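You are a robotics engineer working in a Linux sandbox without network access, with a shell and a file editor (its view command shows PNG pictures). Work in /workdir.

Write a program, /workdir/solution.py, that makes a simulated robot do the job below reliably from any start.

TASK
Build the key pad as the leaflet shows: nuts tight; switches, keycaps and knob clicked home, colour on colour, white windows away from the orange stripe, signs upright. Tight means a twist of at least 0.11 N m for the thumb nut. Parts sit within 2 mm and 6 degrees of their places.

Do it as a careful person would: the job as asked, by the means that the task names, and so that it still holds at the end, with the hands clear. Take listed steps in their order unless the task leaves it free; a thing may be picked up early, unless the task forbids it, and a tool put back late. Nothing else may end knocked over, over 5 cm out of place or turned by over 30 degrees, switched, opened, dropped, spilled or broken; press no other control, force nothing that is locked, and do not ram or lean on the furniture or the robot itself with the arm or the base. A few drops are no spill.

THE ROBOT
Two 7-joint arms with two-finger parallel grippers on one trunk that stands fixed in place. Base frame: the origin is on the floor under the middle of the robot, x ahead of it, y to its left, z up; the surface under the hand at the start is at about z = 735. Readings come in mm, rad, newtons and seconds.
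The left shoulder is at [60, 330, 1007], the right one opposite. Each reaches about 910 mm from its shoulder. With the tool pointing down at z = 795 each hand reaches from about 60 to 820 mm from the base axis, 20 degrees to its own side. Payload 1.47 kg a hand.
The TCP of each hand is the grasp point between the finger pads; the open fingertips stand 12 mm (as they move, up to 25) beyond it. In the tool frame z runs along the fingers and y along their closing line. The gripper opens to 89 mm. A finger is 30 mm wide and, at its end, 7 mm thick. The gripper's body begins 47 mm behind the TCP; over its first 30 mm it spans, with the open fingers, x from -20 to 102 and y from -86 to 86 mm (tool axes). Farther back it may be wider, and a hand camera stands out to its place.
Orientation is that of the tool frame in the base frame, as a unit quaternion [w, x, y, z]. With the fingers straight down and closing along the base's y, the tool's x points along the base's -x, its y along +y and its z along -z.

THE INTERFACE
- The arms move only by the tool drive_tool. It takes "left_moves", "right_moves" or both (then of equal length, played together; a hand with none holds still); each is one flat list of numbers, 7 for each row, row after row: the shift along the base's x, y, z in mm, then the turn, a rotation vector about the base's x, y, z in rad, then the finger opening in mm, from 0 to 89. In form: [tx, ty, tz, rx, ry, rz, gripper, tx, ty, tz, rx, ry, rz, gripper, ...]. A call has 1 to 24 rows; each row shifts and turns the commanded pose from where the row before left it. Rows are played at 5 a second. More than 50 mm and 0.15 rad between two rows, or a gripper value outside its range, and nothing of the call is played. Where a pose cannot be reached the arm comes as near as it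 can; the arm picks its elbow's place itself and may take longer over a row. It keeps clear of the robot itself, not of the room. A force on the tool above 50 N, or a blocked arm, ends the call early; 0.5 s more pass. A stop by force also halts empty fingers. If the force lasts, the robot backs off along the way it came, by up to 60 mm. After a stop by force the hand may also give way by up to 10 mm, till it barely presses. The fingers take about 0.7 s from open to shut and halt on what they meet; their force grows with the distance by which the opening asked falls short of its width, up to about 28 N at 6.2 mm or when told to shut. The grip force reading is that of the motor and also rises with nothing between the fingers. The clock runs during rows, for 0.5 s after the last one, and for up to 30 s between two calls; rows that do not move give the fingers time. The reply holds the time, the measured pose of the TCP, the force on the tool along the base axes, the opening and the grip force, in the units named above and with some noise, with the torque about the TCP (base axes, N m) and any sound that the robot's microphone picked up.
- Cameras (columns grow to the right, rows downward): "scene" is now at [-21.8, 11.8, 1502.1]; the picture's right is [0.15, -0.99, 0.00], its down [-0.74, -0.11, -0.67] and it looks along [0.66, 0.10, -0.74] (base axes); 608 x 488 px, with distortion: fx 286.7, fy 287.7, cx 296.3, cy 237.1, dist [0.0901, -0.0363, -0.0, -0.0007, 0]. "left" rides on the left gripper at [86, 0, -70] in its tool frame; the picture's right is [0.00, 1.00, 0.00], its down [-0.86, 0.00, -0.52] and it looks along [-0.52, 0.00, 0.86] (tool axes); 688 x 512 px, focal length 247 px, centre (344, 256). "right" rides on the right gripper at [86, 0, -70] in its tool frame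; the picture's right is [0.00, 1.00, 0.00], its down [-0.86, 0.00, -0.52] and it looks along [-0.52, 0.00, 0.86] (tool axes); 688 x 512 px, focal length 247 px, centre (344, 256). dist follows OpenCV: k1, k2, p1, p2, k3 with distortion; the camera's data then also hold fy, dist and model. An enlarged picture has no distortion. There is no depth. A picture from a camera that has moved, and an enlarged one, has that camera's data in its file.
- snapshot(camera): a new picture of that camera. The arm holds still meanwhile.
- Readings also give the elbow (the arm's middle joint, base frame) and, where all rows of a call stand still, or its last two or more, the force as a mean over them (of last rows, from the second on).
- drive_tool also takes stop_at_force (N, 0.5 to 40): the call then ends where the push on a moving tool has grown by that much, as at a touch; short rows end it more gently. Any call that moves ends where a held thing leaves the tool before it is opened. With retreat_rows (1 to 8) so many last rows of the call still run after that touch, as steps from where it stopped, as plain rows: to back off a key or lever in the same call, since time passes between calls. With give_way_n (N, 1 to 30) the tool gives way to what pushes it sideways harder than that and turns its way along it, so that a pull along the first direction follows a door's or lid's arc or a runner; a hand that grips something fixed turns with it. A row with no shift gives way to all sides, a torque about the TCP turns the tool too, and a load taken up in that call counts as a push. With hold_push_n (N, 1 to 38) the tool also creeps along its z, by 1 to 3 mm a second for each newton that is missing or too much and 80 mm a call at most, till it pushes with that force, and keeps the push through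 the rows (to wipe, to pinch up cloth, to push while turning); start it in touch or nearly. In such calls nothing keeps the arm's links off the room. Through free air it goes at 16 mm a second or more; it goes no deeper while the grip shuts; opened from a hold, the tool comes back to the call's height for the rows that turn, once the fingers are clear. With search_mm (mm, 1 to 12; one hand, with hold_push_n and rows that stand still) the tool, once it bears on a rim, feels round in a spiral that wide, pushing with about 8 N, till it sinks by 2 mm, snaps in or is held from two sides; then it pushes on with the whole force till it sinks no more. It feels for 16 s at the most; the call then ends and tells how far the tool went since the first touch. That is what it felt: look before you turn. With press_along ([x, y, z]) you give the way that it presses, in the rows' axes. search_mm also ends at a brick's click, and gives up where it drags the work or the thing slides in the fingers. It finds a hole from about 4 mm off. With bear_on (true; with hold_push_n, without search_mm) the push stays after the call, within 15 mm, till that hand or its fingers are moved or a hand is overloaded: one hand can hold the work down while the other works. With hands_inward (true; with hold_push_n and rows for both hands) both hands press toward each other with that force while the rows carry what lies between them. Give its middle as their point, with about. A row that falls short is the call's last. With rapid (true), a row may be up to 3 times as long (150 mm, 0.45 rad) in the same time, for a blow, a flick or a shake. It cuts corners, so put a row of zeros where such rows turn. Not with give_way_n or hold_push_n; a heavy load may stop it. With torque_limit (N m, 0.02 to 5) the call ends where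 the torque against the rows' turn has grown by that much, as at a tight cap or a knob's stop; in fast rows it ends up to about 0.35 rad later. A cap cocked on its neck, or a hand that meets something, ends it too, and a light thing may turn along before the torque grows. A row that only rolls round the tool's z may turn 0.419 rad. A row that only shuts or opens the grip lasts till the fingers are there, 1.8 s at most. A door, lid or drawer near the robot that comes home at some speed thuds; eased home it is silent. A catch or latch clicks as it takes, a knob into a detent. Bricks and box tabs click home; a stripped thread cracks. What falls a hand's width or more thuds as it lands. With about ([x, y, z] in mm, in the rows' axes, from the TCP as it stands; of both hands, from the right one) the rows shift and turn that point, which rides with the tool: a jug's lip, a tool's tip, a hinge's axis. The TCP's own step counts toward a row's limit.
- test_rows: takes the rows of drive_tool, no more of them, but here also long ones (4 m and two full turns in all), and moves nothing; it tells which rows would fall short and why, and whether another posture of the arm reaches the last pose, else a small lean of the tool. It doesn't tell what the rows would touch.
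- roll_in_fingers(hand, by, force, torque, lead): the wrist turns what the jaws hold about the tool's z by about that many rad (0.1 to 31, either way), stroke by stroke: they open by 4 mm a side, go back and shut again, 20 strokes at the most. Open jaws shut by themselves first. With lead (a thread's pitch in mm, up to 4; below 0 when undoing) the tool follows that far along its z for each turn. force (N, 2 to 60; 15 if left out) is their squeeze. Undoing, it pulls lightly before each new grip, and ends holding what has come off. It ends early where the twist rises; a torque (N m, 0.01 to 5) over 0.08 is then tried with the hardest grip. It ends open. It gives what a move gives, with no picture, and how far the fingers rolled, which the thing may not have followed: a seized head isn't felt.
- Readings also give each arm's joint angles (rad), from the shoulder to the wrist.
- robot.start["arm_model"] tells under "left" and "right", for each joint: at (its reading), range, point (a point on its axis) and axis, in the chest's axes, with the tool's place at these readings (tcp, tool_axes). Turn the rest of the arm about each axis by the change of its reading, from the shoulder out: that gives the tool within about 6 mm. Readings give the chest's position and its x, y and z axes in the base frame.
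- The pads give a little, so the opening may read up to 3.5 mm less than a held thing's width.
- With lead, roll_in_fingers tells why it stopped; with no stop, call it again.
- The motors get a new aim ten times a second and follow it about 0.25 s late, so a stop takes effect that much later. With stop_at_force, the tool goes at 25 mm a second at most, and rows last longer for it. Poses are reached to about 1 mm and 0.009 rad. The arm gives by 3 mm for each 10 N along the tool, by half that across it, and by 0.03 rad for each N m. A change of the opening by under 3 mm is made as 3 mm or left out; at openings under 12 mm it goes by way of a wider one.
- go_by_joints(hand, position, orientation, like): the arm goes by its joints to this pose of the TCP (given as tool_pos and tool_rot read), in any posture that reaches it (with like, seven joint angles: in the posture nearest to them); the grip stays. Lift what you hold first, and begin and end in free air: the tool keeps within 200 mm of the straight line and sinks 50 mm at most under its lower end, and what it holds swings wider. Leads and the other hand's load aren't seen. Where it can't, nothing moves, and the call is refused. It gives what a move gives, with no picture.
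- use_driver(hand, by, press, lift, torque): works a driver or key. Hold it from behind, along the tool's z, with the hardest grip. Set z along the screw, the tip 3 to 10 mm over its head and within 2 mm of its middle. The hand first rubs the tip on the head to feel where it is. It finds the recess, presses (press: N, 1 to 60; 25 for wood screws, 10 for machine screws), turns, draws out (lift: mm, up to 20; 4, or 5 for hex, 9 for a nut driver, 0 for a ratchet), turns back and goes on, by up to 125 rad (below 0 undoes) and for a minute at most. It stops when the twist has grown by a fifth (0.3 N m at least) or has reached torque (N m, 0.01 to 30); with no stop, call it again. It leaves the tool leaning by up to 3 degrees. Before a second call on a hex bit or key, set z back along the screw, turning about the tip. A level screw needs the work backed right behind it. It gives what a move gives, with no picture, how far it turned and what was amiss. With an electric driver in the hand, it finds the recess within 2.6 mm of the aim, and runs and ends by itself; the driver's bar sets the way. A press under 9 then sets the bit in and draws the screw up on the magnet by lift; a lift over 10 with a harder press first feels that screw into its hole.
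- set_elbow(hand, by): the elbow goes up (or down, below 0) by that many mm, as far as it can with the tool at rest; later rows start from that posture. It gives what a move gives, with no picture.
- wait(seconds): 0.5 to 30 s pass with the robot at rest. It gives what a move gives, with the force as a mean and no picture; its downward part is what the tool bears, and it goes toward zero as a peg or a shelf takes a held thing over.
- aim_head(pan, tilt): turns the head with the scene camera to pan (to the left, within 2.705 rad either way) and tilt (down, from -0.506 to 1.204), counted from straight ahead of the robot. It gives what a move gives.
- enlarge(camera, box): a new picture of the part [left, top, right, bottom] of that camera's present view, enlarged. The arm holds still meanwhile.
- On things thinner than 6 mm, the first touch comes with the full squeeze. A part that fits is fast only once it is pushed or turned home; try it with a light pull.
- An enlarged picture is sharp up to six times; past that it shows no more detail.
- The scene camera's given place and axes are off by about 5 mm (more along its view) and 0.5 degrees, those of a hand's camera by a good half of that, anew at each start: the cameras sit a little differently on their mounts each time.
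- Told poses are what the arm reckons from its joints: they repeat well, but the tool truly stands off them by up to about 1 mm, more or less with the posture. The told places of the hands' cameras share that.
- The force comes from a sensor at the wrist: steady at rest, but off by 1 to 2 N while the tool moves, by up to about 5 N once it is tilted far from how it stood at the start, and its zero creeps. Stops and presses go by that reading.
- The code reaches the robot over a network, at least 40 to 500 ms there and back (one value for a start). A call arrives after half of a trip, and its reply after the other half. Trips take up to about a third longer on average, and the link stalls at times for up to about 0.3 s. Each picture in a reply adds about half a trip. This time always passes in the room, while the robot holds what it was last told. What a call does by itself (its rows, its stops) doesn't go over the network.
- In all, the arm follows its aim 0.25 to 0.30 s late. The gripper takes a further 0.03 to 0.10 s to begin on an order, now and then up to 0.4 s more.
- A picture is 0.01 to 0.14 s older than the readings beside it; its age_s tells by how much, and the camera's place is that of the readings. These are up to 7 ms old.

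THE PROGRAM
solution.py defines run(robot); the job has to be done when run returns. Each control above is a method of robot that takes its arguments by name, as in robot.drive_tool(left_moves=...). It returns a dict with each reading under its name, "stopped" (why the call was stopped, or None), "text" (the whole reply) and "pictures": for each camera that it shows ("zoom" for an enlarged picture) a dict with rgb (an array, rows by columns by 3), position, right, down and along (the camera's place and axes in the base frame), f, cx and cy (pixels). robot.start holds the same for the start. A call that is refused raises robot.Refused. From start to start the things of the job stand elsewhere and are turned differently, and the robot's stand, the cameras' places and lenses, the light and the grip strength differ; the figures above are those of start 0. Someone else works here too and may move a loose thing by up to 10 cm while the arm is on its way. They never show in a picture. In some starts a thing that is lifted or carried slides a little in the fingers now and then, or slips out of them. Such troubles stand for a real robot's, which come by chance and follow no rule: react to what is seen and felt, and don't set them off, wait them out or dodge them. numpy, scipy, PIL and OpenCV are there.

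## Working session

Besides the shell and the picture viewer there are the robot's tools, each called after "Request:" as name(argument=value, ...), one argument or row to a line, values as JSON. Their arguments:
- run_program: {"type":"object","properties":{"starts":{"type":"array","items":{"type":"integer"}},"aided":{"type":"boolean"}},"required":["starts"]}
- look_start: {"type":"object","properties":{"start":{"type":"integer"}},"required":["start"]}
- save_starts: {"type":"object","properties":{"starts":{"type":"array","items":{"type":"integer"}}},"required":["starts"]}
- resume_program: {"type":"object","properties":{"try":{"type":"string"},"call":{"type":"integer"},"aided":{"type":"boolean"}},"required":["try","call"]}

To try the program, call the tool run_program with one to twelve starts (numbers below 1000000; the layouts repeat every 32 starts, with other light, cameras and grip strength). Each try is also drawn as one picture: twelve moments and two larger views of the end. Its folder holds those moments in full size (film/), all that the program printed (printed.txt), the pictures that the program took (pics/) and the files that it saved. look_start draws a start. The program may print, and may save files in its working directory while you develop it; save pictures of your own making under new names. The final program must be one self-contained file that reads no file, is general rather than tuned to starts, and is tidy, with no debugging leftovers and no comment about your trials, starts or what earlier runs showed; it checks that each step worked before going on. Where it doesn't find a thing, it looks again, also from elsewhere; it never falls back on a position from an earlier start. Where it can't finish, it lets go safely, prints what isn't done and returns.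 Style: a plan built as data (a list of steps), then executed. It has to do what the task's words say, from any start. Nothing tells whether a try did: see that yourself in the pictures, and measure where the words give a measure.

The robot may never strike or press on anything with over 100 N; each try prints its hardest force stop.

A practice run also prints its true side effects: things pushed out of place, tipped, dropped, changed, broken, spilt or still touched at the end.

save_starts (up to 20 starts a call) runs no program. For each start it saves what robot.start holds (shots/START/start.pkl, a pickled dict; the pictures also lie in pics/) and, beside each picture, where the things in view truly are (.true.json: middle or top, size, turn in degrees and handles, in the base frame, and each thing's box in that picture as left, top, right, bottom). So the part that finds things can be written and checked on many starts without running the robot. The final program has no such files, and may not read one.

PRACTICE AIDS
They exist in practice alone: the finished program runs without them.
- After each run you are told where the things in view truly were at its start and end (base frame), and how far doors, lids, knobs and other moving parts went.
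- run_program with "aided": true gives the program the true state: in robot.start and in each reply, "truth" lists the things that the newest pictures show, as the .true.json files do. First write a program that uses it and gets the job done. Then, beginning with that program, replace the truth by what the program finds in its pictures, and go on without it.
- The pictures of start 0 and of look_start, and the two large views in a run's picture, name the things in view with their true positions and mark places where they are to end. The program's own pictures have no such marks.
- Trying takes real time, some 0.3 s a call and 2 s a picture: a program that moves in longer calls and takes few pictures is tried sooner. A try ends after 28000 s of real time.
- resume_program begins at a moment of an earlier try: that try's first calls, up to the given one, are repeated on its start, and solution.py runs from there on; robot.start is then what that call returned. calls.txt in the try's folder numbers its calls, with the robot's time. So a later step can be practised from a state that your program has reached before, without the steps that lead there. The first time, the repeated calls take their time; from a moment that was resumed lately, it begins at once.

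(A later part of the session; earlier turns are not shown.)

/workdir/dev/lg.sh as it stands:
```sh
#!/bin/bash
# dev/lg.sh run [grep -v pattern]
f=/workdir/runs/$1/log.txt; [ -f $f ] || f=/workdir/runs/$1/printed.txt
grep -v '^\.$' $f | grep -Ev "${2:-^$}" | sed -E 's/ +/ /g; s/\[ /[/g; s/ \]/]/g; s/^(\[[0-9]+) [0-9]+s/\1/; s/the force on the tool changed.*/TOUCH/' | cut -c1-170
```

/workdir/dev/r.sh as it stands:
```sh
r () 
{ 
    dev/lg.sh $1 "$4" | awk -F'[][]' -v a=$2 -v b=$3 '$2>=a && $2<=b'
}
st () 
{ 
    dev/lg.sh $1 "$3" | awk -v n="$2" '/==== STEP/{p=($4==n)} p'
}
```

```bash
cd /workdir; . dev/r.sh; f(){ sed -E "s/\{'stop_at_force': 5\} //; s/known //" | cut -c1-125; }; st 023_start20 2 'state|hover|in hand' | f; st 023_start20 2 | grep 'in hand' | f | sed -n '1,4p;18,26p'; st 023_start19 6 'state|hover|in hand' | f | tail -14
```

```text
[98] ==== STEP 2 plate
[106] locate plate r s1.31 [715.2 -55.5 749.1] t0 y-82 moved [-0.2 -0.4 0.3] 
[107] grasp worth 89 w56+14 lean 0 rel 0 at [3.1 0. 21.1] strain 0.96 roll 75 way 1
[117] refit base e[0.47, 0.55] [1.7 -0.2 -0.1] dyaw 0.8 z 734.8
[125] lined up [-0.1 -0.4 17.4] rise 0.0
[126] drive [402.0, -4.1, 788.5] F [-0.4, -0.3, 0.1] w 56.1 TOUCH
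[136] lined up [-1.1 -0.3 17.5] rise 0.0
[137] drive [402.1, -1.9, 789.1] F [-0.3, -0.1, 0.5] w 56.1 TOUCH
[141] lined up [1. 0. 17.4] rise 0.0
[142] drive [402.0, -4.9, 788.8] F [-0.8, -0.2, 0.0] w 56.1 TOUCH
[148] lined up [-0.1 1.1 18.3] rise 0.0
[149] drive [403.6, -3.0, 789.3] F [-0.2, -0.3, 0.2] w 56.1 TOUCH
[153] lined up [0.1 -0.9 17.1] rise 0.0
[154] drive [401.1, -3.9, 788.9] F [-0.3, -0.2, 0.3] w 56.1 TOUCH
[160] lined up [-2.4 -0. 17.5] rise 0.0
[161] drive [402.7, -2.2, 789.2] F [-0.1, -0.1, 0.0] w 56.1 TOUCH
[165] lined up [2.1 -0.1 17.3] rise 0.0
[166] drive [402.2, -5.8, 789.0] F [-0.6, -0.5, 0.0] w 56.1 TOUCH
[170] lined up [-0.8 1.5 17.2] rise 0.0
[171] drive [403.9, -2.8, 789.2] F [-0.4, 0.1, 0.1] w 56.1 TOUCH
[175] lined up [1.4 -0.8 17.6] rise 0.0
[176] drive [401.2, -4.9, 788.3] F [-0.2, 0.0, -0.5] w 56.1 TOUCH
[184] lined up [-1.4 -1.1 17.1] rise 0.0
[185] drive [401.7, -2.8, 789.0] F [-0.3, -0.1, 0.0] w 56.1 TOUCH
[189] lined up [1.1 1.3 17.9] rise 0.0
[190] drive [404.0, -4.9, 788.9] F [-0.2, 0.0, -0.2] w 56.1 TOUCH
[191] !! plate: the plate does not go into its place
[197] lined up [-0.6 -0.1 5.9] rise 0.0
[198] drive [419.0, -272.3, 757.1] F [-0.5, 0.0, 0.3] w 56.1 TOUCH
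[198] lowered on table [420. -270. 735.1] t0 y-120 [-0.6 0.2 -0.4]
[206] locate plate r s1.37 [420.1 -268.6 733.4] t1 y-120 moved [-0.4 1. -1.3] 
[207] grasp worth 94 w56+14 lean 1 rel 0 at [-6.9 0. 22.4] strain 0.52 roll -129 way 1
[217] refit base e[0.46, 0.55] [-0.5 1. -0.3] dyaw -1.1 z 734.5
[223] lined up [0.2 -0.4 17.3] rise 0.0
[224] drive [400.3, -6.0, 783.0] F [-0.8, 0.1, 0.2] w 56.1 TOUCH
[224] lowered on base [0.4 -0.9 3.2]
[235] refit base e[0.7, 0.48] [-0.1 -0.5 0.5] dyaw 0.0 z 735.0
[235] locate plate r s1.16 [400.1 -1.8 760.] t2 y-90 moved [-0.4 -1.3 0.6] OFFSET [2. 3.6 2.] 
[114] in hand w56.1 e0.84 s0.89/0.89 [0. -0. 0.] [-0.3 -0.4 0.1]
[117] in hand w56.1 e0.84 s0.92/0.92 [0.1 -0.1 -0.2] [-0.3 -0.2 0.]
[119] in hand w56.1 e0.79 s0.89/0.89 [-0. -0.1 0.] [-0.2 -0.4 0.1]
[121] in hand w56.1 e0.80 s0.90/0.90 [0. -0.1 0.] [-0.2 -0.4 0.1]
[153] in hand w56.1 e0.83 s0.93/0.93 [0. -0.1 0.] [-0.4 -0.6 0.1]
[156] in hand w56.1 e0.82 s0.92/0.92 [0. -0.1 0.] [-0.4 -0.6 0.1]
[158] in hand w56.1 e0.81 s0.92/0.92 [0.1 -0.1 -0.] [-0.5 -0.6 0.1]
[160] in hand w56.1 e0.82 s0.93/0.92 [0.1 -0.1 -0.] [-0.5 -0.7 0.1]
[163] in hand w56.1 e0.80 s0.91/0.91 [0. -0.1 -0.] [-0.5 -0.7 0.1]
[165] in hand w56.1 e0.81 s0.91/0.91 [0.1 -0.1 -0.] [-0.5 -0.7 0.1]
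[168] in hand w56.1 e0.82 s0.92/0.92 [0.2 -0.1 -0.1] [-0.3 -0.7 0.1]
[170] in hand w56.1 e0.82 s0.92/0.92 [-0. -0.1 -0.] [-0.3 -0.7 0.1]
[173] in hand w56.1 e0.81 s0.91/0.92 [0. -0.1 -0.] [-0.3 -0.8 0.1]
[537] refit base e[0.84, 0.83] [0.1 0.2 -0.] dyaw 0.0 z 734.7
[537] lined up [-1.2 0.3 10.1] rise 2.4
[538] drive [435.4, 10.4, 790.1] F [-0.1, 0.4, -0.5] w 15.4 TOUCH
[538] lowered on base [-1. 0.1 5.1]
[546] refit base e[0.72, 0.72] [-0.3 -0.3 0.3] dyaw -0.1 z 735.0
[546] locate yellow switch l s2.09 [434.9 6.4 765.3] t7 y-90 moved [-0.4 -1. -0.7] OFFSET [0.7 3.8 6.9] 
[550] drive {'hold_push_n': 12} [435.7, 4.4, 799.1] F [-3.1, 2.6, 12.8] w 0.0 
[551] drive {'hold_push_n': 24} [435.6, 3.4, 799.0] F [-7.2, 4.2, 24.3] w 0.0 
[552] drive {'hold_push_n': 36} [435.7, 3.2, 798.8] F [-12.3, 8.4, 37.1] w 0.0 
[559] refit base e[0.63, 0.63] [-0.4 0.3 -0.2] dyaw 0.1 z 734.8
[559] locate yellow switch l s2.18 [434.5 6.3 763.7] t1 y-91 moved [-0.4 0.1 -1.6] OFFSET [0.3 2.5 1.3] 
[563] drive {'hold_push_n': 12} [434.5, 6.4, 796.9] F [-5.1, 4.1, 12.9] w 0.0 HEARD snap 
[570] refit base e[0.6, 0.6] [-0.5 -0. 0.4] dyaw -0.1 z 735.2
[570] locate yellow switch l s2.15 [434.8 6.8 763.2] t2 y-91 moved [0.2 0.5 -0.5] OFFSET [1.3 1.5 2.3] 
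```

```bash
cd /workdir; . dev/r.sh; f(){ sed -E "s/\{'stop_at_force': 5\} //; s/known //" | cut -c1-125; }; st 023_start19 1 'state|hover|in hand|drive' | f; st 023_start17 1 'state|hover|in hand|drive' | f
```

```text
[63] ==== STEP 1 board
[69] locate board l s1.36 [842.3 379.6 750.8] t1 y-103 moved [0.8 0.8 1.] 
[70] grasp worth 66 w6+14 lean 30 rel 31 at [-7.7 -43. 31.3] strain 0.57 roll -13 way 1
[81] refit base e[0.73, 0.78] [1. -3.2 0.7] dyaw -1.1 z 735.0
[83] lined up [0.2 0.3 18.9] rise 0.0
[86] lined up [0.2 0.8 18.9] rise 0.0
[91] lined up [0.4 -0.5 19.] rise 0.0
[100] lined up [1.4 0.3 18.2] rise 0.0
[107] lined up [-1.3 0.2 18.9] rise 0.0
[114] lined up [-0.2 2. 19.5] rise 0.0
[123] lined up [-0.1 -1.8 19.] rise 0.0
[130] lined up [1.5 0.7 18.8] rise 0.0
[135] lined up [-1. -0.7 19.9] rise 0.0
[147] lined up [-1.5 0.5 19.4] rise 0.0
[152] lined up [0.9 -0.9 19.6] rise 0.0
[154] !! board: the board does not go into its place
[158] lined up [-0.5 -0.8 4.9] rise 0.0
[159] lowered on table [459.9 239.9 735.4] t1 y-60 [-0.2 0.5 -1.1]
[165] UNWIND left [2.4 0.8 -2.7 2.6 0.3 1.3 -1.1] -> [-0.2 -0.7 -0. 2.6 -0. 1.2 -0.8]
[171] locate board l s1.39 [460.1 242.2 734.2] t0 y-61 moved [-0.2 1.7 -0.1] 
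[172] grasp worth 74 w6+14 lean 0 rel 0 at [-0. 43. 32.9] strain 0.62 roll -134 way 1
[182] refit base e[0.46, 0.55] [-0.2 2.6 -0.3] dyaw 1.1 z 734.7
[188] lined up [-0.1 -0.5 18.9] rise 0.0
[189] lowered on base [0.7 -0.3 -0.3]
[199] refit base e[0.76, 0.76] [0.3 0.2 0.6] dyaw 0.1 z 735.2
[199] locate board l s1.33 [420. -0.7 756.1] t3 y-90 moved [-0.3 0.1 2.] OFFSET [1. 1. 2.6] 
[63] ==== STEP 1 board
[69] locate board l s1.46 [847.8 312. 749.8] t1 y-102 moved [0.4 -0.7 0.2] 
[70] grasp worth 65 w6+14 lean 30 rel 30 at [-10.1 -43. 30.8] strain 0.63 roll -8 way 1
[81] refit base e[0.87, 0.93] [2. -1.9 1.1] dyaw -1.0 z 735.0
[83] lined up [0.4 -0.4 19.3] rise 0.0
[88] lined up [0. 0.5 18.9] rise 0.0
[93] lined up [-0.4 -0.7 19.5] rise 0.0
[94] lowered on base [-1.2 -0.9 2.3]
[102] refit base e[0.48, 0.6] [2. 2. 0.1] dyaw 1.7 z 735.1
[102] locate board l s1.22 [421. 0.1 760.8] t6 y-91 moved [0.9 0.1 4.1] OFFSET [2.6 5.9 5.9] 
[103] grasp worth 98 w56+14 lean 6 rel 0 at [1.2 0. 18.3] strain -0.45 roll -48 way 1
[113] refit base e[0.27, 0.89] [-3.3 0.6 -0.5] dyaw -0.8 z 734.6
[119] lined up [0.3 0.4 18.6] rise 0.0
[120] lowered on base [0.8 0.3 7.6]
[128] refit base e[0.73, 0.73] [-0.5 -0.8 0.2] dyaw 0.0 z 734.8
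[128] locate board l s1.18 [419.3 -1.6 755.3] t0 y-90 moved [-0.8 -1.2 -6.8] OFFSET [1.4 0.5 0.4] 
```

```bash
cd /workdir; wc -l src/*.py; ls dev
```

```text
  116 src/a_geom.py
  149 src/b_shape.py
  150 src/c_models.py
  179 src/d_view.py
   94 src/e_things.py
  235 src/f_find.py
  149 src/g_arm.py
  294 src/h_plan.py
  451 src/i_job.py
 1817 total
ba.py
capg.py
core.py
ed.py
ex1.py
ex10.py
ex2.py
ex3.py
ex4.py
ex5.py
ex6.py
ex7.py
ex8.py
ex9.py
exc.py
exlib.py
fingerfit.py
fitdims.py
hook.py
kin.py
lg.sh
lows.py
mk.sh
mkworld.py
mont.py
r.sh
regsurvey.py
reloc.py
sum.py
tplan.py
tsurvey.py
vrel.py
```

```bash
cd /workdir; cat src/g_arm.py
```

```text
# ---------------------------------------------------------------- the arms

REST_JOINTS = [-0.25, -0.7, 0.0, 2.6, 0.0, 1.2, -0.8]


class Setback(Exception):
    """A step did not go as planned and has to be taken up again."""


def attitude(yaw, lean=(0, 0, 0)):
    """The axes of a tool that points down at a yaw and is then leaned by a rotation vector."""
    return rot(lean) @ rot_z(yaw) @ DOWN


def lean_of(tool):
    return swing(-UP, tool[..., :3, 2])


class Arm:
    def __init__(self, robot, name):
        self.robot, self.name, self.side = robot, name, 1 if name == "left" else -1
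        self.shoulder = np.add(robot.start["chest position"], [60, 330 * self.side, 0])
        self.rest = frame((330, 400 * self.side, 980), attitude(150 * self.side))
        self.mount, self.balance = CAMERA, None
        self.load, self.grip = None, None   # what it holds, and that thing's pose in the tool's frame
        self.read(robot.start)
        self.opening = min(OPEN, self.width)

    def read(self, reply):
        w, x, y, z = reply[f"{self.name}_tool_rot"]
        self.pose = frame(reply[f"{self.name}_tool_pos"], Rotation.from_quat([x, y, z, w]).as_matrix())
        self.width = reply[f"{self.name}_gripper_width"]
        self.joints = np.array(reply[f"{self.name}_joint angles"])
        return reply

    def roll(self, tool):
        """How far, in degrees, the wrist is rolled from the middle of its range in this pose."""
        upright = rot(-lean_of(tool)) @ tool[..., :3, :3]
        return wrap(heading(upright[..., 0]) - heading(tool[..., :3, 3] - self.shoulder))

    def strain(self, tool):
        """Above 1 where a pose lies at the end of the arm's reach or of the wrist's roll."""
        way = tool[..., :3, 3] - 247 * tool[..., :3, 2] - self.shoulder
        stretch = np.hypot(dot(way, tool[..., :3, 2]), norm(np.cross(way, tool[..., :3, 2])) - 76)
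        return np.maximum((np.abs(stretch - 420) - 80) / 140, (np.abs(self.roll(tool)) - 100) / 55)

    def track(self, goals, shift=45.0, sweep=8.0):
        """The poses on the way through the goals, with the wrist rolling the way round that it can."""
        poses, roll = [self.pose], self.roll(self.pose)
        roll += 360 * np.round((self.side * np.degrees(self.joints[6]) - roll) / 360)
        for goal in goals:
            ends = np.array([poses[-1], goal])
            rolls = np.array([roll, self.roll(goal)])
            if turn_between(*ends) < 20:
                rolls[1] = roll + wrap(rolls[1] - roll)
            yaws, leans = heading(ends[:, :3, 3] - self.shoulder) + rolls + 180, lean_of(ends)
            count = max(norm(goal[:3, 3] - ends[0, :3, 3]) / shift,
                        (np.ptp(yaws) + np.degrees(norm(leans[1] - leans[0]))) / sweep, 1)
            mix = np.linspace([1, 0], [0, 1], int(np.ceil(count)) + 1)[1:]
            poses += list(frame(mix @ ends[:, :3, 3], attitude(mix @ yaws, mix @ leans)))
            roll = rolls[1]
        return np.array(poses)

    def rows(self, poses, opening):
        turns = rotvec(poses[1:, :3, :3] @ np.swapaxes(poses[:-1, :3, :3], 1, 2))
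        return np.c_[np.diff(poses[:, :3, 3], axis=0), turns, np.full(len(turns), opening)]

    def reaches(self, goals):
        """Whether the robot says that it can go through these poses."""
        rows = self.rows(self.track(goals, 2000, 50), self.opening)
        try:
            return "every row is in reach" in self.robot.test_rows(**{f"{self.name}_moves": rows.ravel().tolist()})
        except self.robot.Refused:
            return False

    def play(self, rows, **options):
        for k in range(0, len(rows), 24):
            moves = {f"{self.name}_moves": np.ravel(rows[k:k + 24]).tolist()}
            reply = self.read(self.robot.drive_tool(**moves, **options))
            if reply["stopped"]:
                break
        return reply

    def move(self, *goals, opening=None, shift=45.0, sweep=8.0, **options):
        """Goes through the poses, and comes to rest at the last."""
        self.opening = self.opening if opening is None else float(np.clip(opening, 0, OPEN))
        poses = self.track(goals, shift, sweep)
        return self.play(self.rows(np.concatenate([poses, poses[-1:]]), self.opening), **options)

    def go(self, *goals, **options):
        """The same, where nothing is meant to stop the hand."""
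        reply = self.move(*goals, **options)
        if reply["stopped"]:
            raise Setback(f"the {self.name} hand was stopped: {reply['stopped']}")
        if norm(self.pose[:3, 3] - goals[-1][:3, 3]) > 6 or turn_between(self.pose, goals[-1]) > 4:
            raise Setback(f"the {self.name} hand fell short")

    def jaws(self, opening):
        self.opening = float(np.clip(opening, 0, OPEN))
        return self.play([[0.0] * 6 + [self.opening]])

    def resting(self):
        return norm(self.pose[:3, 3] - self.rest[:3, 3]) < 10

    def wound_up(self):
        """Whether the upper arm has crept round, move by move, so far that it costs the arm some of its reach."""
        return abs(self.joints[2]) > 1.2

    def unwind(self):
        position, orientation = self.rest[:3, 3].tolist(), np.roll(Rotation.from_matrix(self.rest[:3, :3]).as_quat(), 1).tolist()
        self.read(self.robot.go_by_joints(hand=self.name, position=position, orientation=orientation, like=REST_JOINTS))

    def holding(self):
        return self.width > self.opening + 1.5

    def enlarge(self, corner, zoom):
        size = np.array([688, 512]) / zoom
        corner = np.clip(corner, 0, [688, 512] - size)
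        return self.robot.enlarge(camera=self.name, box=np.r_[corner, corner + size].tolist())["pictures"]["zoom"]

    def view(self, picture):
        told = frame(picture["position"], np.array([picture[axis] for axis in ("right", "down", "along")], float).T)
        tool = frame(told[:3, 3], rot(rotvec(told[:3, :3]))) @ inverse(CAMERA)
        return View(picture["rgb"], tool @ self.mount, picture["f"], (picture["cx"] - 0.5, picture["cy"] - 0.5),
                    self.balance, [apply(tool, corners) for corners in hand_covers(self.width)])

    def look(self, point, span):
        """A view of about span mm around a point."""
        x, y, z = apply(inverse(self.pose @ CAMERA), point)
        zoom = float(np.clip(512 * z / (LENS * span), 1.05, 6))
        view = self.view(self.enlarge(np.array([x, y]) / z * LENS + np.array([344, 256]) * (1 - 1 / zoom), zoom))
        self.pose = view.pose @ inverse(self.mount)
        return view

    def overlook(self):
        """All that the camera sees past the hand, as one picture of four enlarged ones."""
        tiles = [[self.enlarge((left, top), 32 / 14) for left in (43, 344)] for top in (0, 224)]
        return dict(tiles[0][0], rgb=np.vstack([np.hstack([tile["rgb"] for tile in row]) for row in tiles]))

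    def calibrate(self, pictures):
        """Finds from the open fingers how the camera sits on its mount, and from the table its colour cast."""
        views = [View(p["rgb"], CAMERA, p["f"], (p["cx"] - 0.5, p["cy"] - 0.5)) for p in pictures]
        fingers, support = max((refine(finger_outline(), frame((0, y, 0)), views, (8, 6, 4, 2.5, 1.5, 1, 0.6, 0.5),
                                       (3, 3, 3, 0.15, 0.15, 0.15), slip=1e-3) for y in (-3, 0, 3)), key=lambda fit: fit[1])
        if support > 0.5:
            self.mount = inverse(fingers) @ CAMERA
        self.balance = colour_balance([self.view(picture) for picture in pictures])
```

```bash
cd /workdir; sed -n 1,235p src/i_job.py
```

```text
# ---------------------------------------------------------------- handling things

STATIONS = {"left": [(570, 500), (640, 290), (570, 70)], "right": [(640, -30), (570, -260)]}
SITE = np.array([430.0, 0.0])
IN_HAND = (1.0, 0.5, 1.0, 3, 5, 3)
ON_ITS_FEET = (2, 2, 0.4, 0.2, 0.2, 1)
AIMS = [(0, 0), (1, 0), (-1, 0), (0, 1), (0, -1), (2, 0), (-2, 0), (1, 1), (-1, -1), (1, -1), (-1, 1)]
STROKE, TWIST, LEAD = 2.8, 0.16, 0.8    # for the nuts: rad, N m, mm a turn


def lies_on(point, thing):
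    local = apply(inverse(thing.pose), point)
    return local[2] > 3 and np.all(np.abs(local[:2]) < thing.shape.corners.max(0)[:2] + 2)


class Hands:
    """Looks at things, takes them and puts them down."""

    def __init__(self, robot):
        self.robot, self.things = robot, all_things()
        self.arms = [Arm(robot, name) for name in STATIONS]
        self.base, self.outdated = self.things["base"], True
        self.shunned = []   # grasps that have failed
        self.offered = None     # the part that was last held over the base

    def relief(self, *left_out):
        held = [arm.load for arm in self.arms]
        return Relief([thing for thing in self.things.values() if thing not in (*left_out, *held)])

    def route(self, arm, goal, opening, *further):
        """A clear way to the goal, from where the arm also reaches the further poses, or None."""
        ways = islice(routes(arm, self.relief(), goal, opening), 3)
        return next((way for way in ways if arm.reaches([*way, *further])), None)

    def travel(self, arm, goals, opening):
        """Goes to the first of these poses to which there is a way."""
        for goal in islice(goals, 12):
            if way := self.route(arm, goal, opening):
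                return arm.go(*way, opening=opening)
        raise Setback(f"there is no way for the {arm.name} hand")

    def park(self, arm):
        if not arm.resting():
            self.travel(arm, [arm.rest], arm.opening)
        if arm.wound_up():
            arm.unwind()

    def call(self, arm):
        """Gives one arm the table to itself."""
        for other in self.arms:
            if other is not arm or arm.wound_up():
                self.park(other)
        return arm

    def survey(self):
        """Finds all things from above."""
        views, axes = [], leaned(180.0, 25.0)
        for arm in sorted(self.arms, key=Arm.resting):
            pictures = []
            for station in STATIONS[self.call(arm).name]:
                eye = np.r_[station + RANDOM.uniform(-25, 25, 2) * (arm.balance is not None), 1120]
                self.travel(arm, [frame(eye - axes @ CAMERA[:3, 3], axes)], OPEN)
                pictures.append(arm.overlook())
            if arm.balance is None:
                arm.calibrate(pictures)
            views += map(arm.view, pictures)
        finder = Finder(views, self.things.values())
        for thing in self.things.values():
            if not thing.shape.fine:
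                fit = finder.search(thing, WORK_AREA, self.guesses(thing))
                self.follow(thing, fit.pose if fit.score >= thing.kind.good else None)
        guesses = {thing: self.guesses(thing) for thing in self.things.values() if thing.shape.fine}
        for thing in guesses:
            thing.pose = None
        for demand, thing in product((1, 0.7), guesses):
            if thing.pose is None and (fit := finder.search(thing, WORK_AREA, guesses[thing])).score >= demand * thing.kind.good:
                thing.pose = fit.pose
        for thing in self.things.values():
            thing.missed_at = None
        self.outdated = False

    def guesses(self, thing):
        """Where the thing was last, and its place on the base if it has been over that."""
        return [thing.pose, self.base.pose @ thing.place if thing is self.offered and self.base.pose is not None else None]

    def riders(self, host):
        """The small parts that lie on a large one."""
        held = [arm.load for arm in self.arms]
        return [thing for thing in self.things.values()
                if thing.shape.fine and thing not in held and thing.pose is not None and lies_on(thing.middle, host)]

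    def follow(self, host, pose):
        """Notes a large thing's new pose. What lies on it has gone along."""
        if host.pose is not None and pose is not None:
            for rider in self.riders(host):
                rider.pose = pose @ inverse(host.pose) @ rider.pose
        host.pose = pose

    def close_views(self, arm, point, fine):
        """Two views of a place, from different sides."""
        views, (distance, span) = [], (170, 110) if fine else (230, 260)
        for _ in range(2):
            sights = [unit(view.eye - point) for view in views]
            self.travel(arm, viewpoints(arm, self.relief(), point, distance, sights), OPEN)
            views.append(arm.look(point, span))
        return views

    def refit(self, host, views, screens, needed=True):
        """Follows a small shift of the base or a tray. If it is needed and not there, the table is out of date."""
        pose = frame(np.r_[host.pose[:2, 3], TABLE], rot_z(yaw_of(host.pose)))
        pose, support = max((refine(host.shape, start, views, (1.5, 1.2, 1, 0.7), ON_ITS_FEET, screens=screens)
                             for start in (pose, shoved(host.shape, pose, views, screens))), key=lambda fit: fit[1])
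        if support > (0.5 if host is self.base else 0.33):
            self.follow(host, pose)
        elif needed:
            self.outdated = True
            raise Setback(f"the {host.name} is not where it was")

    def locate(self, arm, thing):
        """Finds the thing exactly, and its neighbours with it."""
        middle = thing.middle
        views = self.close_views(arm, middle, thing.shape.fine)
        finder = Finder(views, self.things.values())
        near = [other for other in finder.others(thing) if norm(other.middle - middle) < other.shape.radius + 35]
        for host in near:
            if host.kind in (BASE, TRAY):
                self.refit(host, views, [other.placed() for other in (thing, *near) if other is not host],
                           host is self.base and thing.shape.fine and lies_on(middle, host))
        fit = finder.search(thing, middle[:2] + np.array([[-45.0], [45.0]]), self.guesses(thing))
        if fit.score < thing.kind.good or (thing.shape.fine and fit.support < 0.45):
            self.outdated, thing.missed_at = True, middle
            raise Setback(f"the {thing.name} is not where it was")
        thing.pose, thing.turn_known = fit.pose, fit.turn_known
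        for other in near:
            if other.shape.fine and (fit := finder.fit(other, other.pose)).score >= other.kind.good:
                other.pose = fit.pose

    def choose_grasp(self, arm, thing, offers):
        """The best grasp to which the arm has a way, with that way."""
        tried = list(self.shunned)
        for grasp in islice(ranked_grasps(thing, arm, self.relief(thing), offers), 3000):
            if all(turn_between(grasp.tool, tool) > 12 or norm(grasp.tool[:3, 3] - tool[:3, 3]) > 25 for tool in tried):
                if way := self.route(arm, shifted(grasp.tool, 35 * way_in(grasp.tool)), grasp.opening, grasp.tool):
                    return grasp, way
                tried.append(grasp.tool)
                if len(tried) > len(self.shunned) + 10:
                    break
        self.coax(arm, thing)
        raise Setback(f"the {arm.name} hand had no grasp on the {thing.name}")

    def coax(self, arm, thing):
        """Pushes a part that is hemmed in a little way."""
        for tool, stroke in pushes(thing, arm, self.relief(thing))[:8]:
            if way := self.route(arm, shifted(tool, 35 * UP), 0, tool, shifted(tool, stroke)):
                arm.go(*way, opening=0)
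                arm.go(tool, shift=3, stop_at_force=5)
                arm.move(shifted(tool, stroke), shift=3, stop_at_force=8)
                return arm.move(shifted(arm.pose, -stroke / 10), shifted(arm.pose, 35 * UP - stroke / 10), shift=12)

    def take(self, arm, thing, offers):
        """Takes up a thing that has just been located."""
        seen, thing.pose = thing.pose, self.relief(thing).rested(thing)
        grasp, way = self.choose_grasp(arm, thing, offers)
        arm.go(*way, opening=grasp.opening)
        view = arm.look(thing.middle, 70 if thing.shape.fine else 260)
        screens = [other.placed() for other in self.things.values() if other is not thing and other.pose is not None]
        seen, support = refine(thing.shape, seen, [view], (3, 2, 1.2, 0.8), (1, 1, 0.5, 1, 1, 1), screens=screens)
        if support < 0.25:
            self.outdated = True
            raise Setback(f"the {thing.name} is no longer there")
        tool = shifted(grasp.tool, apply(seen, thing.shape.middle) - thing.middle)
        grip, out = gripped(thing, grasp.hold, grasp.tool), way_in(tool)
        self.shunned.append(tool)
        if not arm.move(shifted(tool, 9 * out), stop_at_force=8)["stopped"]:
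            arm.move(tool, shift=1.5, stop_at_force=5)
        short = (arm.pose[:3, 3] - tool[:3, 3]) @ out
        if short > 2.5:
            raise Setback(f"the fingers met something on the way to the {thing.name}")
        arm.jaws(grasp.width - 10)
        if not -5 < arm.width - grasp.width < 8:
            arm.jaws(grasp.opening)
            raise Setback(f"the fingers did not close on the {thing.name}")
        grip = shifted(grip, apply(inverse(arm.pose), tool[:3, 3]) * [1, 0, 1])
        if arm.move(shifted(arm.pose, 35 * UP), shift=5, stop_at_force=20 if thing is self.base else 5)["stopped"] or not arm.holding():
            arm.jaws(grasp.opening)
            raise Setback(f"the {thing.name} did not come along")
        arm.load, arm.grip = thing, grip
        self.shunned = []
        self.in_hand(arm, arm.look(apply(arm.pose @ arm.grip, thing.shape.middle), 50 if thing.shape.fine else 260))

    def in_hand(self, arm, view):
        """The held thing's pose in the tool's frame, as a view shows it. If it has slid, that becomes its grip."""
        thing, tool = arm.load, arm.pose
        finder, guess = Finder([view], [thing]), tool @ arm.grip
        fit = finder.settle(thing, guess, finder.nearby(thing, apply(guess, thing.shape.middle)), IN_HAND, tool[:3, :3])
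        slid = finder.fit(thing, guess)
        if slid.score > max(fit.score + 0.15, thing.kind.good):
            fit = slid
        if fit.support < 0.35:
            return arm.grip
        if thing.kind.symmetry == 4 and not fit.turn_known:
            fit.pose = min(fit.pose @ QUARTERS, key=lambda pose: turn_between(pose, guess))
        if fit is slid:
            arm.grip = inverse(tool) @ fit.pose
        return inverse(tool) @ fit.pose

    def goals(self, arm, offers):
        """The places for the held thing, best first."""
        relief, width = self.relief(), round(arm.width + 0.5)
        for offer in offers:
            yield from islice(seatings(arm, relief, arm.grip, width, offer, slack=1), 4)
        yield from layings(arm, relief, width, (470, 230 if arm.load.kind is SWITCH else 230 * arm.side))

    def put(self, arm, offers):
        """Puts the held thing into the best place that it can go to. Gives that goal."""
        for goal in self.goals(arm, offers):
            tool = goal.pose @ inverse(arm.grip)
            beside = goal.host and not arm.load.shape.fine    # from right above, a large part hides its seat
            if way := self.route(arm, shifted(tool, [75 * bool(beside), 0, goal.seat.entry + 22]), arm.opening, tool):
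                self.offered = arm.load if goal.host is self.base else self.offered
                arm.go(*way, sweep=8 if arm.load.shape.fine else 4, shift=45 if arm.load.shape.fine else 20)
                self.lower(arm, goal)
                self.let_go(arm)
                return goal
        raise Setback(f"there is no place for the {arm.load.name}")

    def line_up(self, arm, goal, aim):
        """Brings the held thing right over its seat, watching both. Gives its pose in the tool's frame."""
        thing, grip, over = arm.load, arm.grip, np.r_[aim, goal.seat.entry + 2]
        for _ in range(5):
            thing.pose = arm.pose @ grip
            if goal.host:
                view = arm.look((thing.middle + goal.pose[:3, 3]) / 2, 90 if thing.shape.fine else 260)
```

```bash
cd /workdir; sed -n 236,451p src/i_job.py
```

```text
                grip = self.in_hand(arm, view)
                thing.pose = arm.pose @ grip
                if thing.shape.fine or norm(thing.pose[:2, 3] - goal.pose[:2, 3]) > 50:
                    self.refit(goal.host, [view], [thing.placed()])
            miss = goal.pose[:3, 3] + over - thing.pose[:3, 3]
            if norm(miss[:2]) < (0.6 if goal.host else 3) and abs(miss[2]) < 2:
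                break
            pose = goal.pose if thing.kind.symmetry or not goal.host else frame(goal.pose[:3, 3], rot_z(yaw_of(thing.pose)))
            if turn_between(pose, thing.pose) > 15:
                raise Setback(f"the {thing.name} has turned in the fingers")
            tool = shifted(pose, over) @ inverse(grip)
            arm.go(*[shifted(tool, -miss[2] * UP)] * int(norm(miss[:2]) > 5), tool, shift=15)
        return grip

    def lower(self, arm, goal):
        """Lowers the held thing until its seat has it; after a miss it tries a little to the side."""
        for aside in AIMS if goal.host else AIMS[:1]:
            grip = self.line_up(arm, goal, arm.pose[:2, :2] @ aside)
            start = arm.pose
            depth = (start @ grip)[2, 3] - goal.pose[2, 3] - goal.rise + (1 if goal.host else 2.5)
            arm.move(shifted(start, -depth * UP), shift=1, stop_at_force=5)
            if not arm.holding():
                raise Setback(f"the {arm.load.name} has slipped out")
            if (arm.pose @ grip)[2, 3] - goal.pose[2, 3] < goal.seat.caught:
                return
            arm.go(start)
        raise Setback(f"the {arm.load.name} does not go into its place")

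    def let_go(self, arm):
        arm.load.pose, arm.load = arm.pose @ arm.grip, None
        arm.jaws(arm.width + 6)
        arm.go(shifted(arm.pose, 35 * way_in(arm.pose)), shift=12)

    def recover(self):
        """Gets the hands up and empty."""
        for arm in self.arms:
            arm.read(self.robot.wait(seconds=0.5))
            if arm.load and not arm.holding():
                fall = self.relief().above(apply(arm.pose @ arm.grip, arm.load.shape.corners), 0).min()
                arm.load.pose, arm.load = shifted(arm.pose @ arm.grip, -max(fall, 0) * UP), None
            if self.relief().room(arm.pose, arm.width, 6) < 20:
                if not arm.load:
                    arm.move(shifted(arm.pose, 35 * way_in(arm.pose)), shift=12)
                elif arm.move(shifted(arm.pose, 35 * UP), shift=5, stop_at_force=20 if arm.load is self.base else 5)["stopped"]:
                    self.let_go(arm)
            if arm.load:
                self.put(self.call(arm), [])

    def leave(self, arm):
        """Brings an arm to rest. What it still holds is first set down where it is."""
        if arm.load:
            arm.move(shifted(arm.pose, (TABLE - arm.pose[2, 3]) * UP), shift=3, stop_at_force=5)
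            self.let_go(arm)
        self.park(arm)


# ---------------------------------------------------------------- the job

class Builder(Hands):
    """Each action does one handling of a thing, and tells whether its step is done."""

    def __init__(self, robot):
        super().__init__(robot)
        self.misses = 0
        self.trust = 0.0    # how high the step's part may seem to stand, after what was felt in fastening it

    def attend(self, thing):
        """Calls the nearer arm, or now and then the other, and has it locate the thing."""
        near, far = sorted(self.arms, key=lambda arm: max(norm(arm.shoulder - thing.middle), 640) + 10 * arm.resting())
        arm = self.call(far if self.misses % 3 == 2 and norm(far.shoulder - thing.middle) < 850 else near)
        expected = thing.middle
        self.locate(arm, thing)
        if norm(thing.middle - expected) > 25:
            self.locate(arm, thing)
        return arm

    def clear(self, carrier, but=None):
        """Takes one small part off a large one that it lies on. Tells whether there was none."""
        for rider in self.riders(carrier):
            if rider is not but:
                arm = self.attend(rider)
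                if lies_on(rider.middle, carrier):
                    self.take(arm, rider, [])
                    self.put(arm, [])
                return False
        return True

    def offers(self, thing):
        turns = frame(axes=rot_z(YAWS))
        offers = [Goal(thing.place @ turns[:1 if thing.kind.symmetry else None], thing.kind.seat, self.base, 100)]
        tray = self.things["switch tray"]
        if thing.kind is SWITCH and tray.pose is not None:
            holes = raised(np.array(FOAM_HOLES), FOAM_TOP + 4.5)
            holes = holes[self.relief(thing).above(apply(tray.pose, holes), 12) > 0]
            offers.append(Goal((frame(holes)[:, None] @ turns).reshape(-1, 4, 4), IN_FOAM, tray, 70))
        return offers[not thing.turn_known:]

    def offset(self, thing):
        """How far the thing is from its place: sideways, upward, and in degrees."""
        pose = inverse(self.base.pose @ thing.place) @ thing.pose
        turned = turn_between(QUARTERS[:1 if thing.turn_known else 4], pose).min() if thing.kind.symmetry else tilt_of(pose)
        return norm(pose[:2, 3]), pose[2, 3], turned

    def draw_near(self, base):
        """Brings the base to a free spot that both hands reach."""
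        if not self.clear(base):
            return False
        arm = self.attend(base)
        spots, free = self.relief(base).open_spots()
        spot = spots[np.argmin(norm(spots[:, :2] - SITE) + 10 * np.maximum(110 - free, 0))]
        if norm(base.pose[:3, 3] - spot) < 40:
            return True
        offers = [Goal(frame([spot], rot_z(-90.0)), BASE.seat, worth=100)]
        self.take(arm, base, offers)
        self.put(arm, offers)
        return False

    def install(self, thing, fasten=None):
        if not (self.clear(self.base, thing) and (thing.shape.fine or self.clear(thing))):
            return False
        arm = self.attend(thing)
        aside, above, turned = self.offset(thing)
        if (self.trust and above < self.trust and aside < 3 if fasten else max(aside, above) < 4.5) and turned < 6:
            self.base.shape.add(self.things.pop(thing.name).shape, thing.place).done()
            return True
        if fasten and aside < 3 and above < thing.kind.seat.caught + 1 and turned < 12:
            self.trust = min(self.trust + fasten(arm, thing), 2.5)
        else:
            self.trust, offers = 0.0, self.offers(thing)
            self.take(arm, thing, offers)
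            self.put(arm, offers)
        return False

    def over(self, arm, thing, tips, opening, roll=0):
        """Brings the hand over a part's place, closing across the pad. Gives its pose with the fingertips at that height."""
        point = apply(self.base.pose @ thing.place, [0, 0, tips + tip(opening)])
        tools = frame(point, attitude(yaw_of(self.base.pose) + np.array([90, 270])))
        self.travel(arm, shifted(tools[np.argsort(np.abs(arm.roll(tools) - roll))], 25 * UP), opening)
        return tools[turn_between(tools, arm.pose).argmin()]

    def press(self, arm, thing):
        """Presses a part with the shut fingers, harder each time, until it clicks."""
        arm.go(self.over(arm, thing, thing.shape.corners[:, 2].max() + self.offset(thing)[1] + 2, 0), shift=12)
        clicked = any(arm.play([[0.0] * 7] * 8, hold_push_n=force).get("heard") for force in (12, 24, 36))
        arm.move(shifted(arm.pose, 36 * UP), shift=12)
        return 2.5 if clicked else 0.6

    def tighten(self, arm, nut):
        """Rolls a nut down its stud until the twist says that it is tight. The hand turns back above the knob's shaft."""
        gap = max(self.offset(nut)[1], 0)
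        tool = self.over(arm, nut, gap + 7.5, 28, 80)
        for _ in range(28):
            arm.go(shifted(tool, 14 * UP))
            arm.go(tool, shift=5, stop_at_force=10)
            reply = arm.read(self.robot.roll_in_fingers(hand=arm.name, by=STROKE, force=15, torque=TWIST, lead=LEAD))
            drift, width = arm.pose[:3, 3] - tool[:3, 3], arm.width
            arm.go(shifted(arm.pose, 14 * UP), opening=max(width, 28), shift=7)
            if not 24 < width < 33 or norm(drift) > 6:
                break
            if "rose to the torque" in reply["text"]:
                arm.go(shifted(arm.pose, 20 * UP))
                return 2.0
            sink = min(gap, LEAD * STROKE / (2 * np.pi))
            gap, tool = gap - sink, shifted(tool, np.r_[drift[:2] / 2, -sink])
        raise Setback(f"the {nut.name} does not get tight")

    def lay(self, thing):
        return self.install(thing)

    def screw(self, thing):
        return self.install(thing, self.tighten)

    def click(self, thing):
        return self.install(thing, self.press)

    def carry_out(self, action, name):
        """Repeats an action until its step is done, looking over the table again where that is needed."""
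        thing, self.misses, self.trust = self.things[name], 0, 0.0
        for _ in range(40):
            try:
                if self.misses:
                    self.recover()
                if self.outdated or thing.pose is None or self.base.pose is None:
                    self.survey()
                if thing.pose is None or self.base.pose is None:
                    raise Setback("it was not found, or the base was not")
                if action(self, thing):
                    return True
            except (Setback, self.robot.Refused) as trouble:
                print(f"{name}: {trouble}")
                self.misses += 1
                self.outdated |= self.misses % 3 == 0
                if self.misses > 12:
                    break
        return False

    def finish(self):
        for action in (self.recover, *(partial(self.leave, arm) for arm in self.arms)):
            try:
                action()
            except (Setback, self.robot.Refused) as trouble:
                print(trouble)


PLAN = [(Builder.draw_near, "base"), (Builder.lay, "board"), (Builder.lay, "plate"),
        (Builder.screw, "left nut"), (Builder.screw, "right nut"),
        *((Builder.click, f"{colour} switch") for colour in KEYS),
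        *((Builder.click, f"{colour} keycap") for colour in KEYS),
        (Builder.click, "knob")]


def run(robot):
    builder = Builder(robot)
    left = list(dropwhile(lambda step: builder.carry_out(*step), PLAN))
    builder.finish()
    print("Not done: " + ", ".join(f"{action.__name__} {name}" for action, name in left) if left else "The key pad is built.")
```

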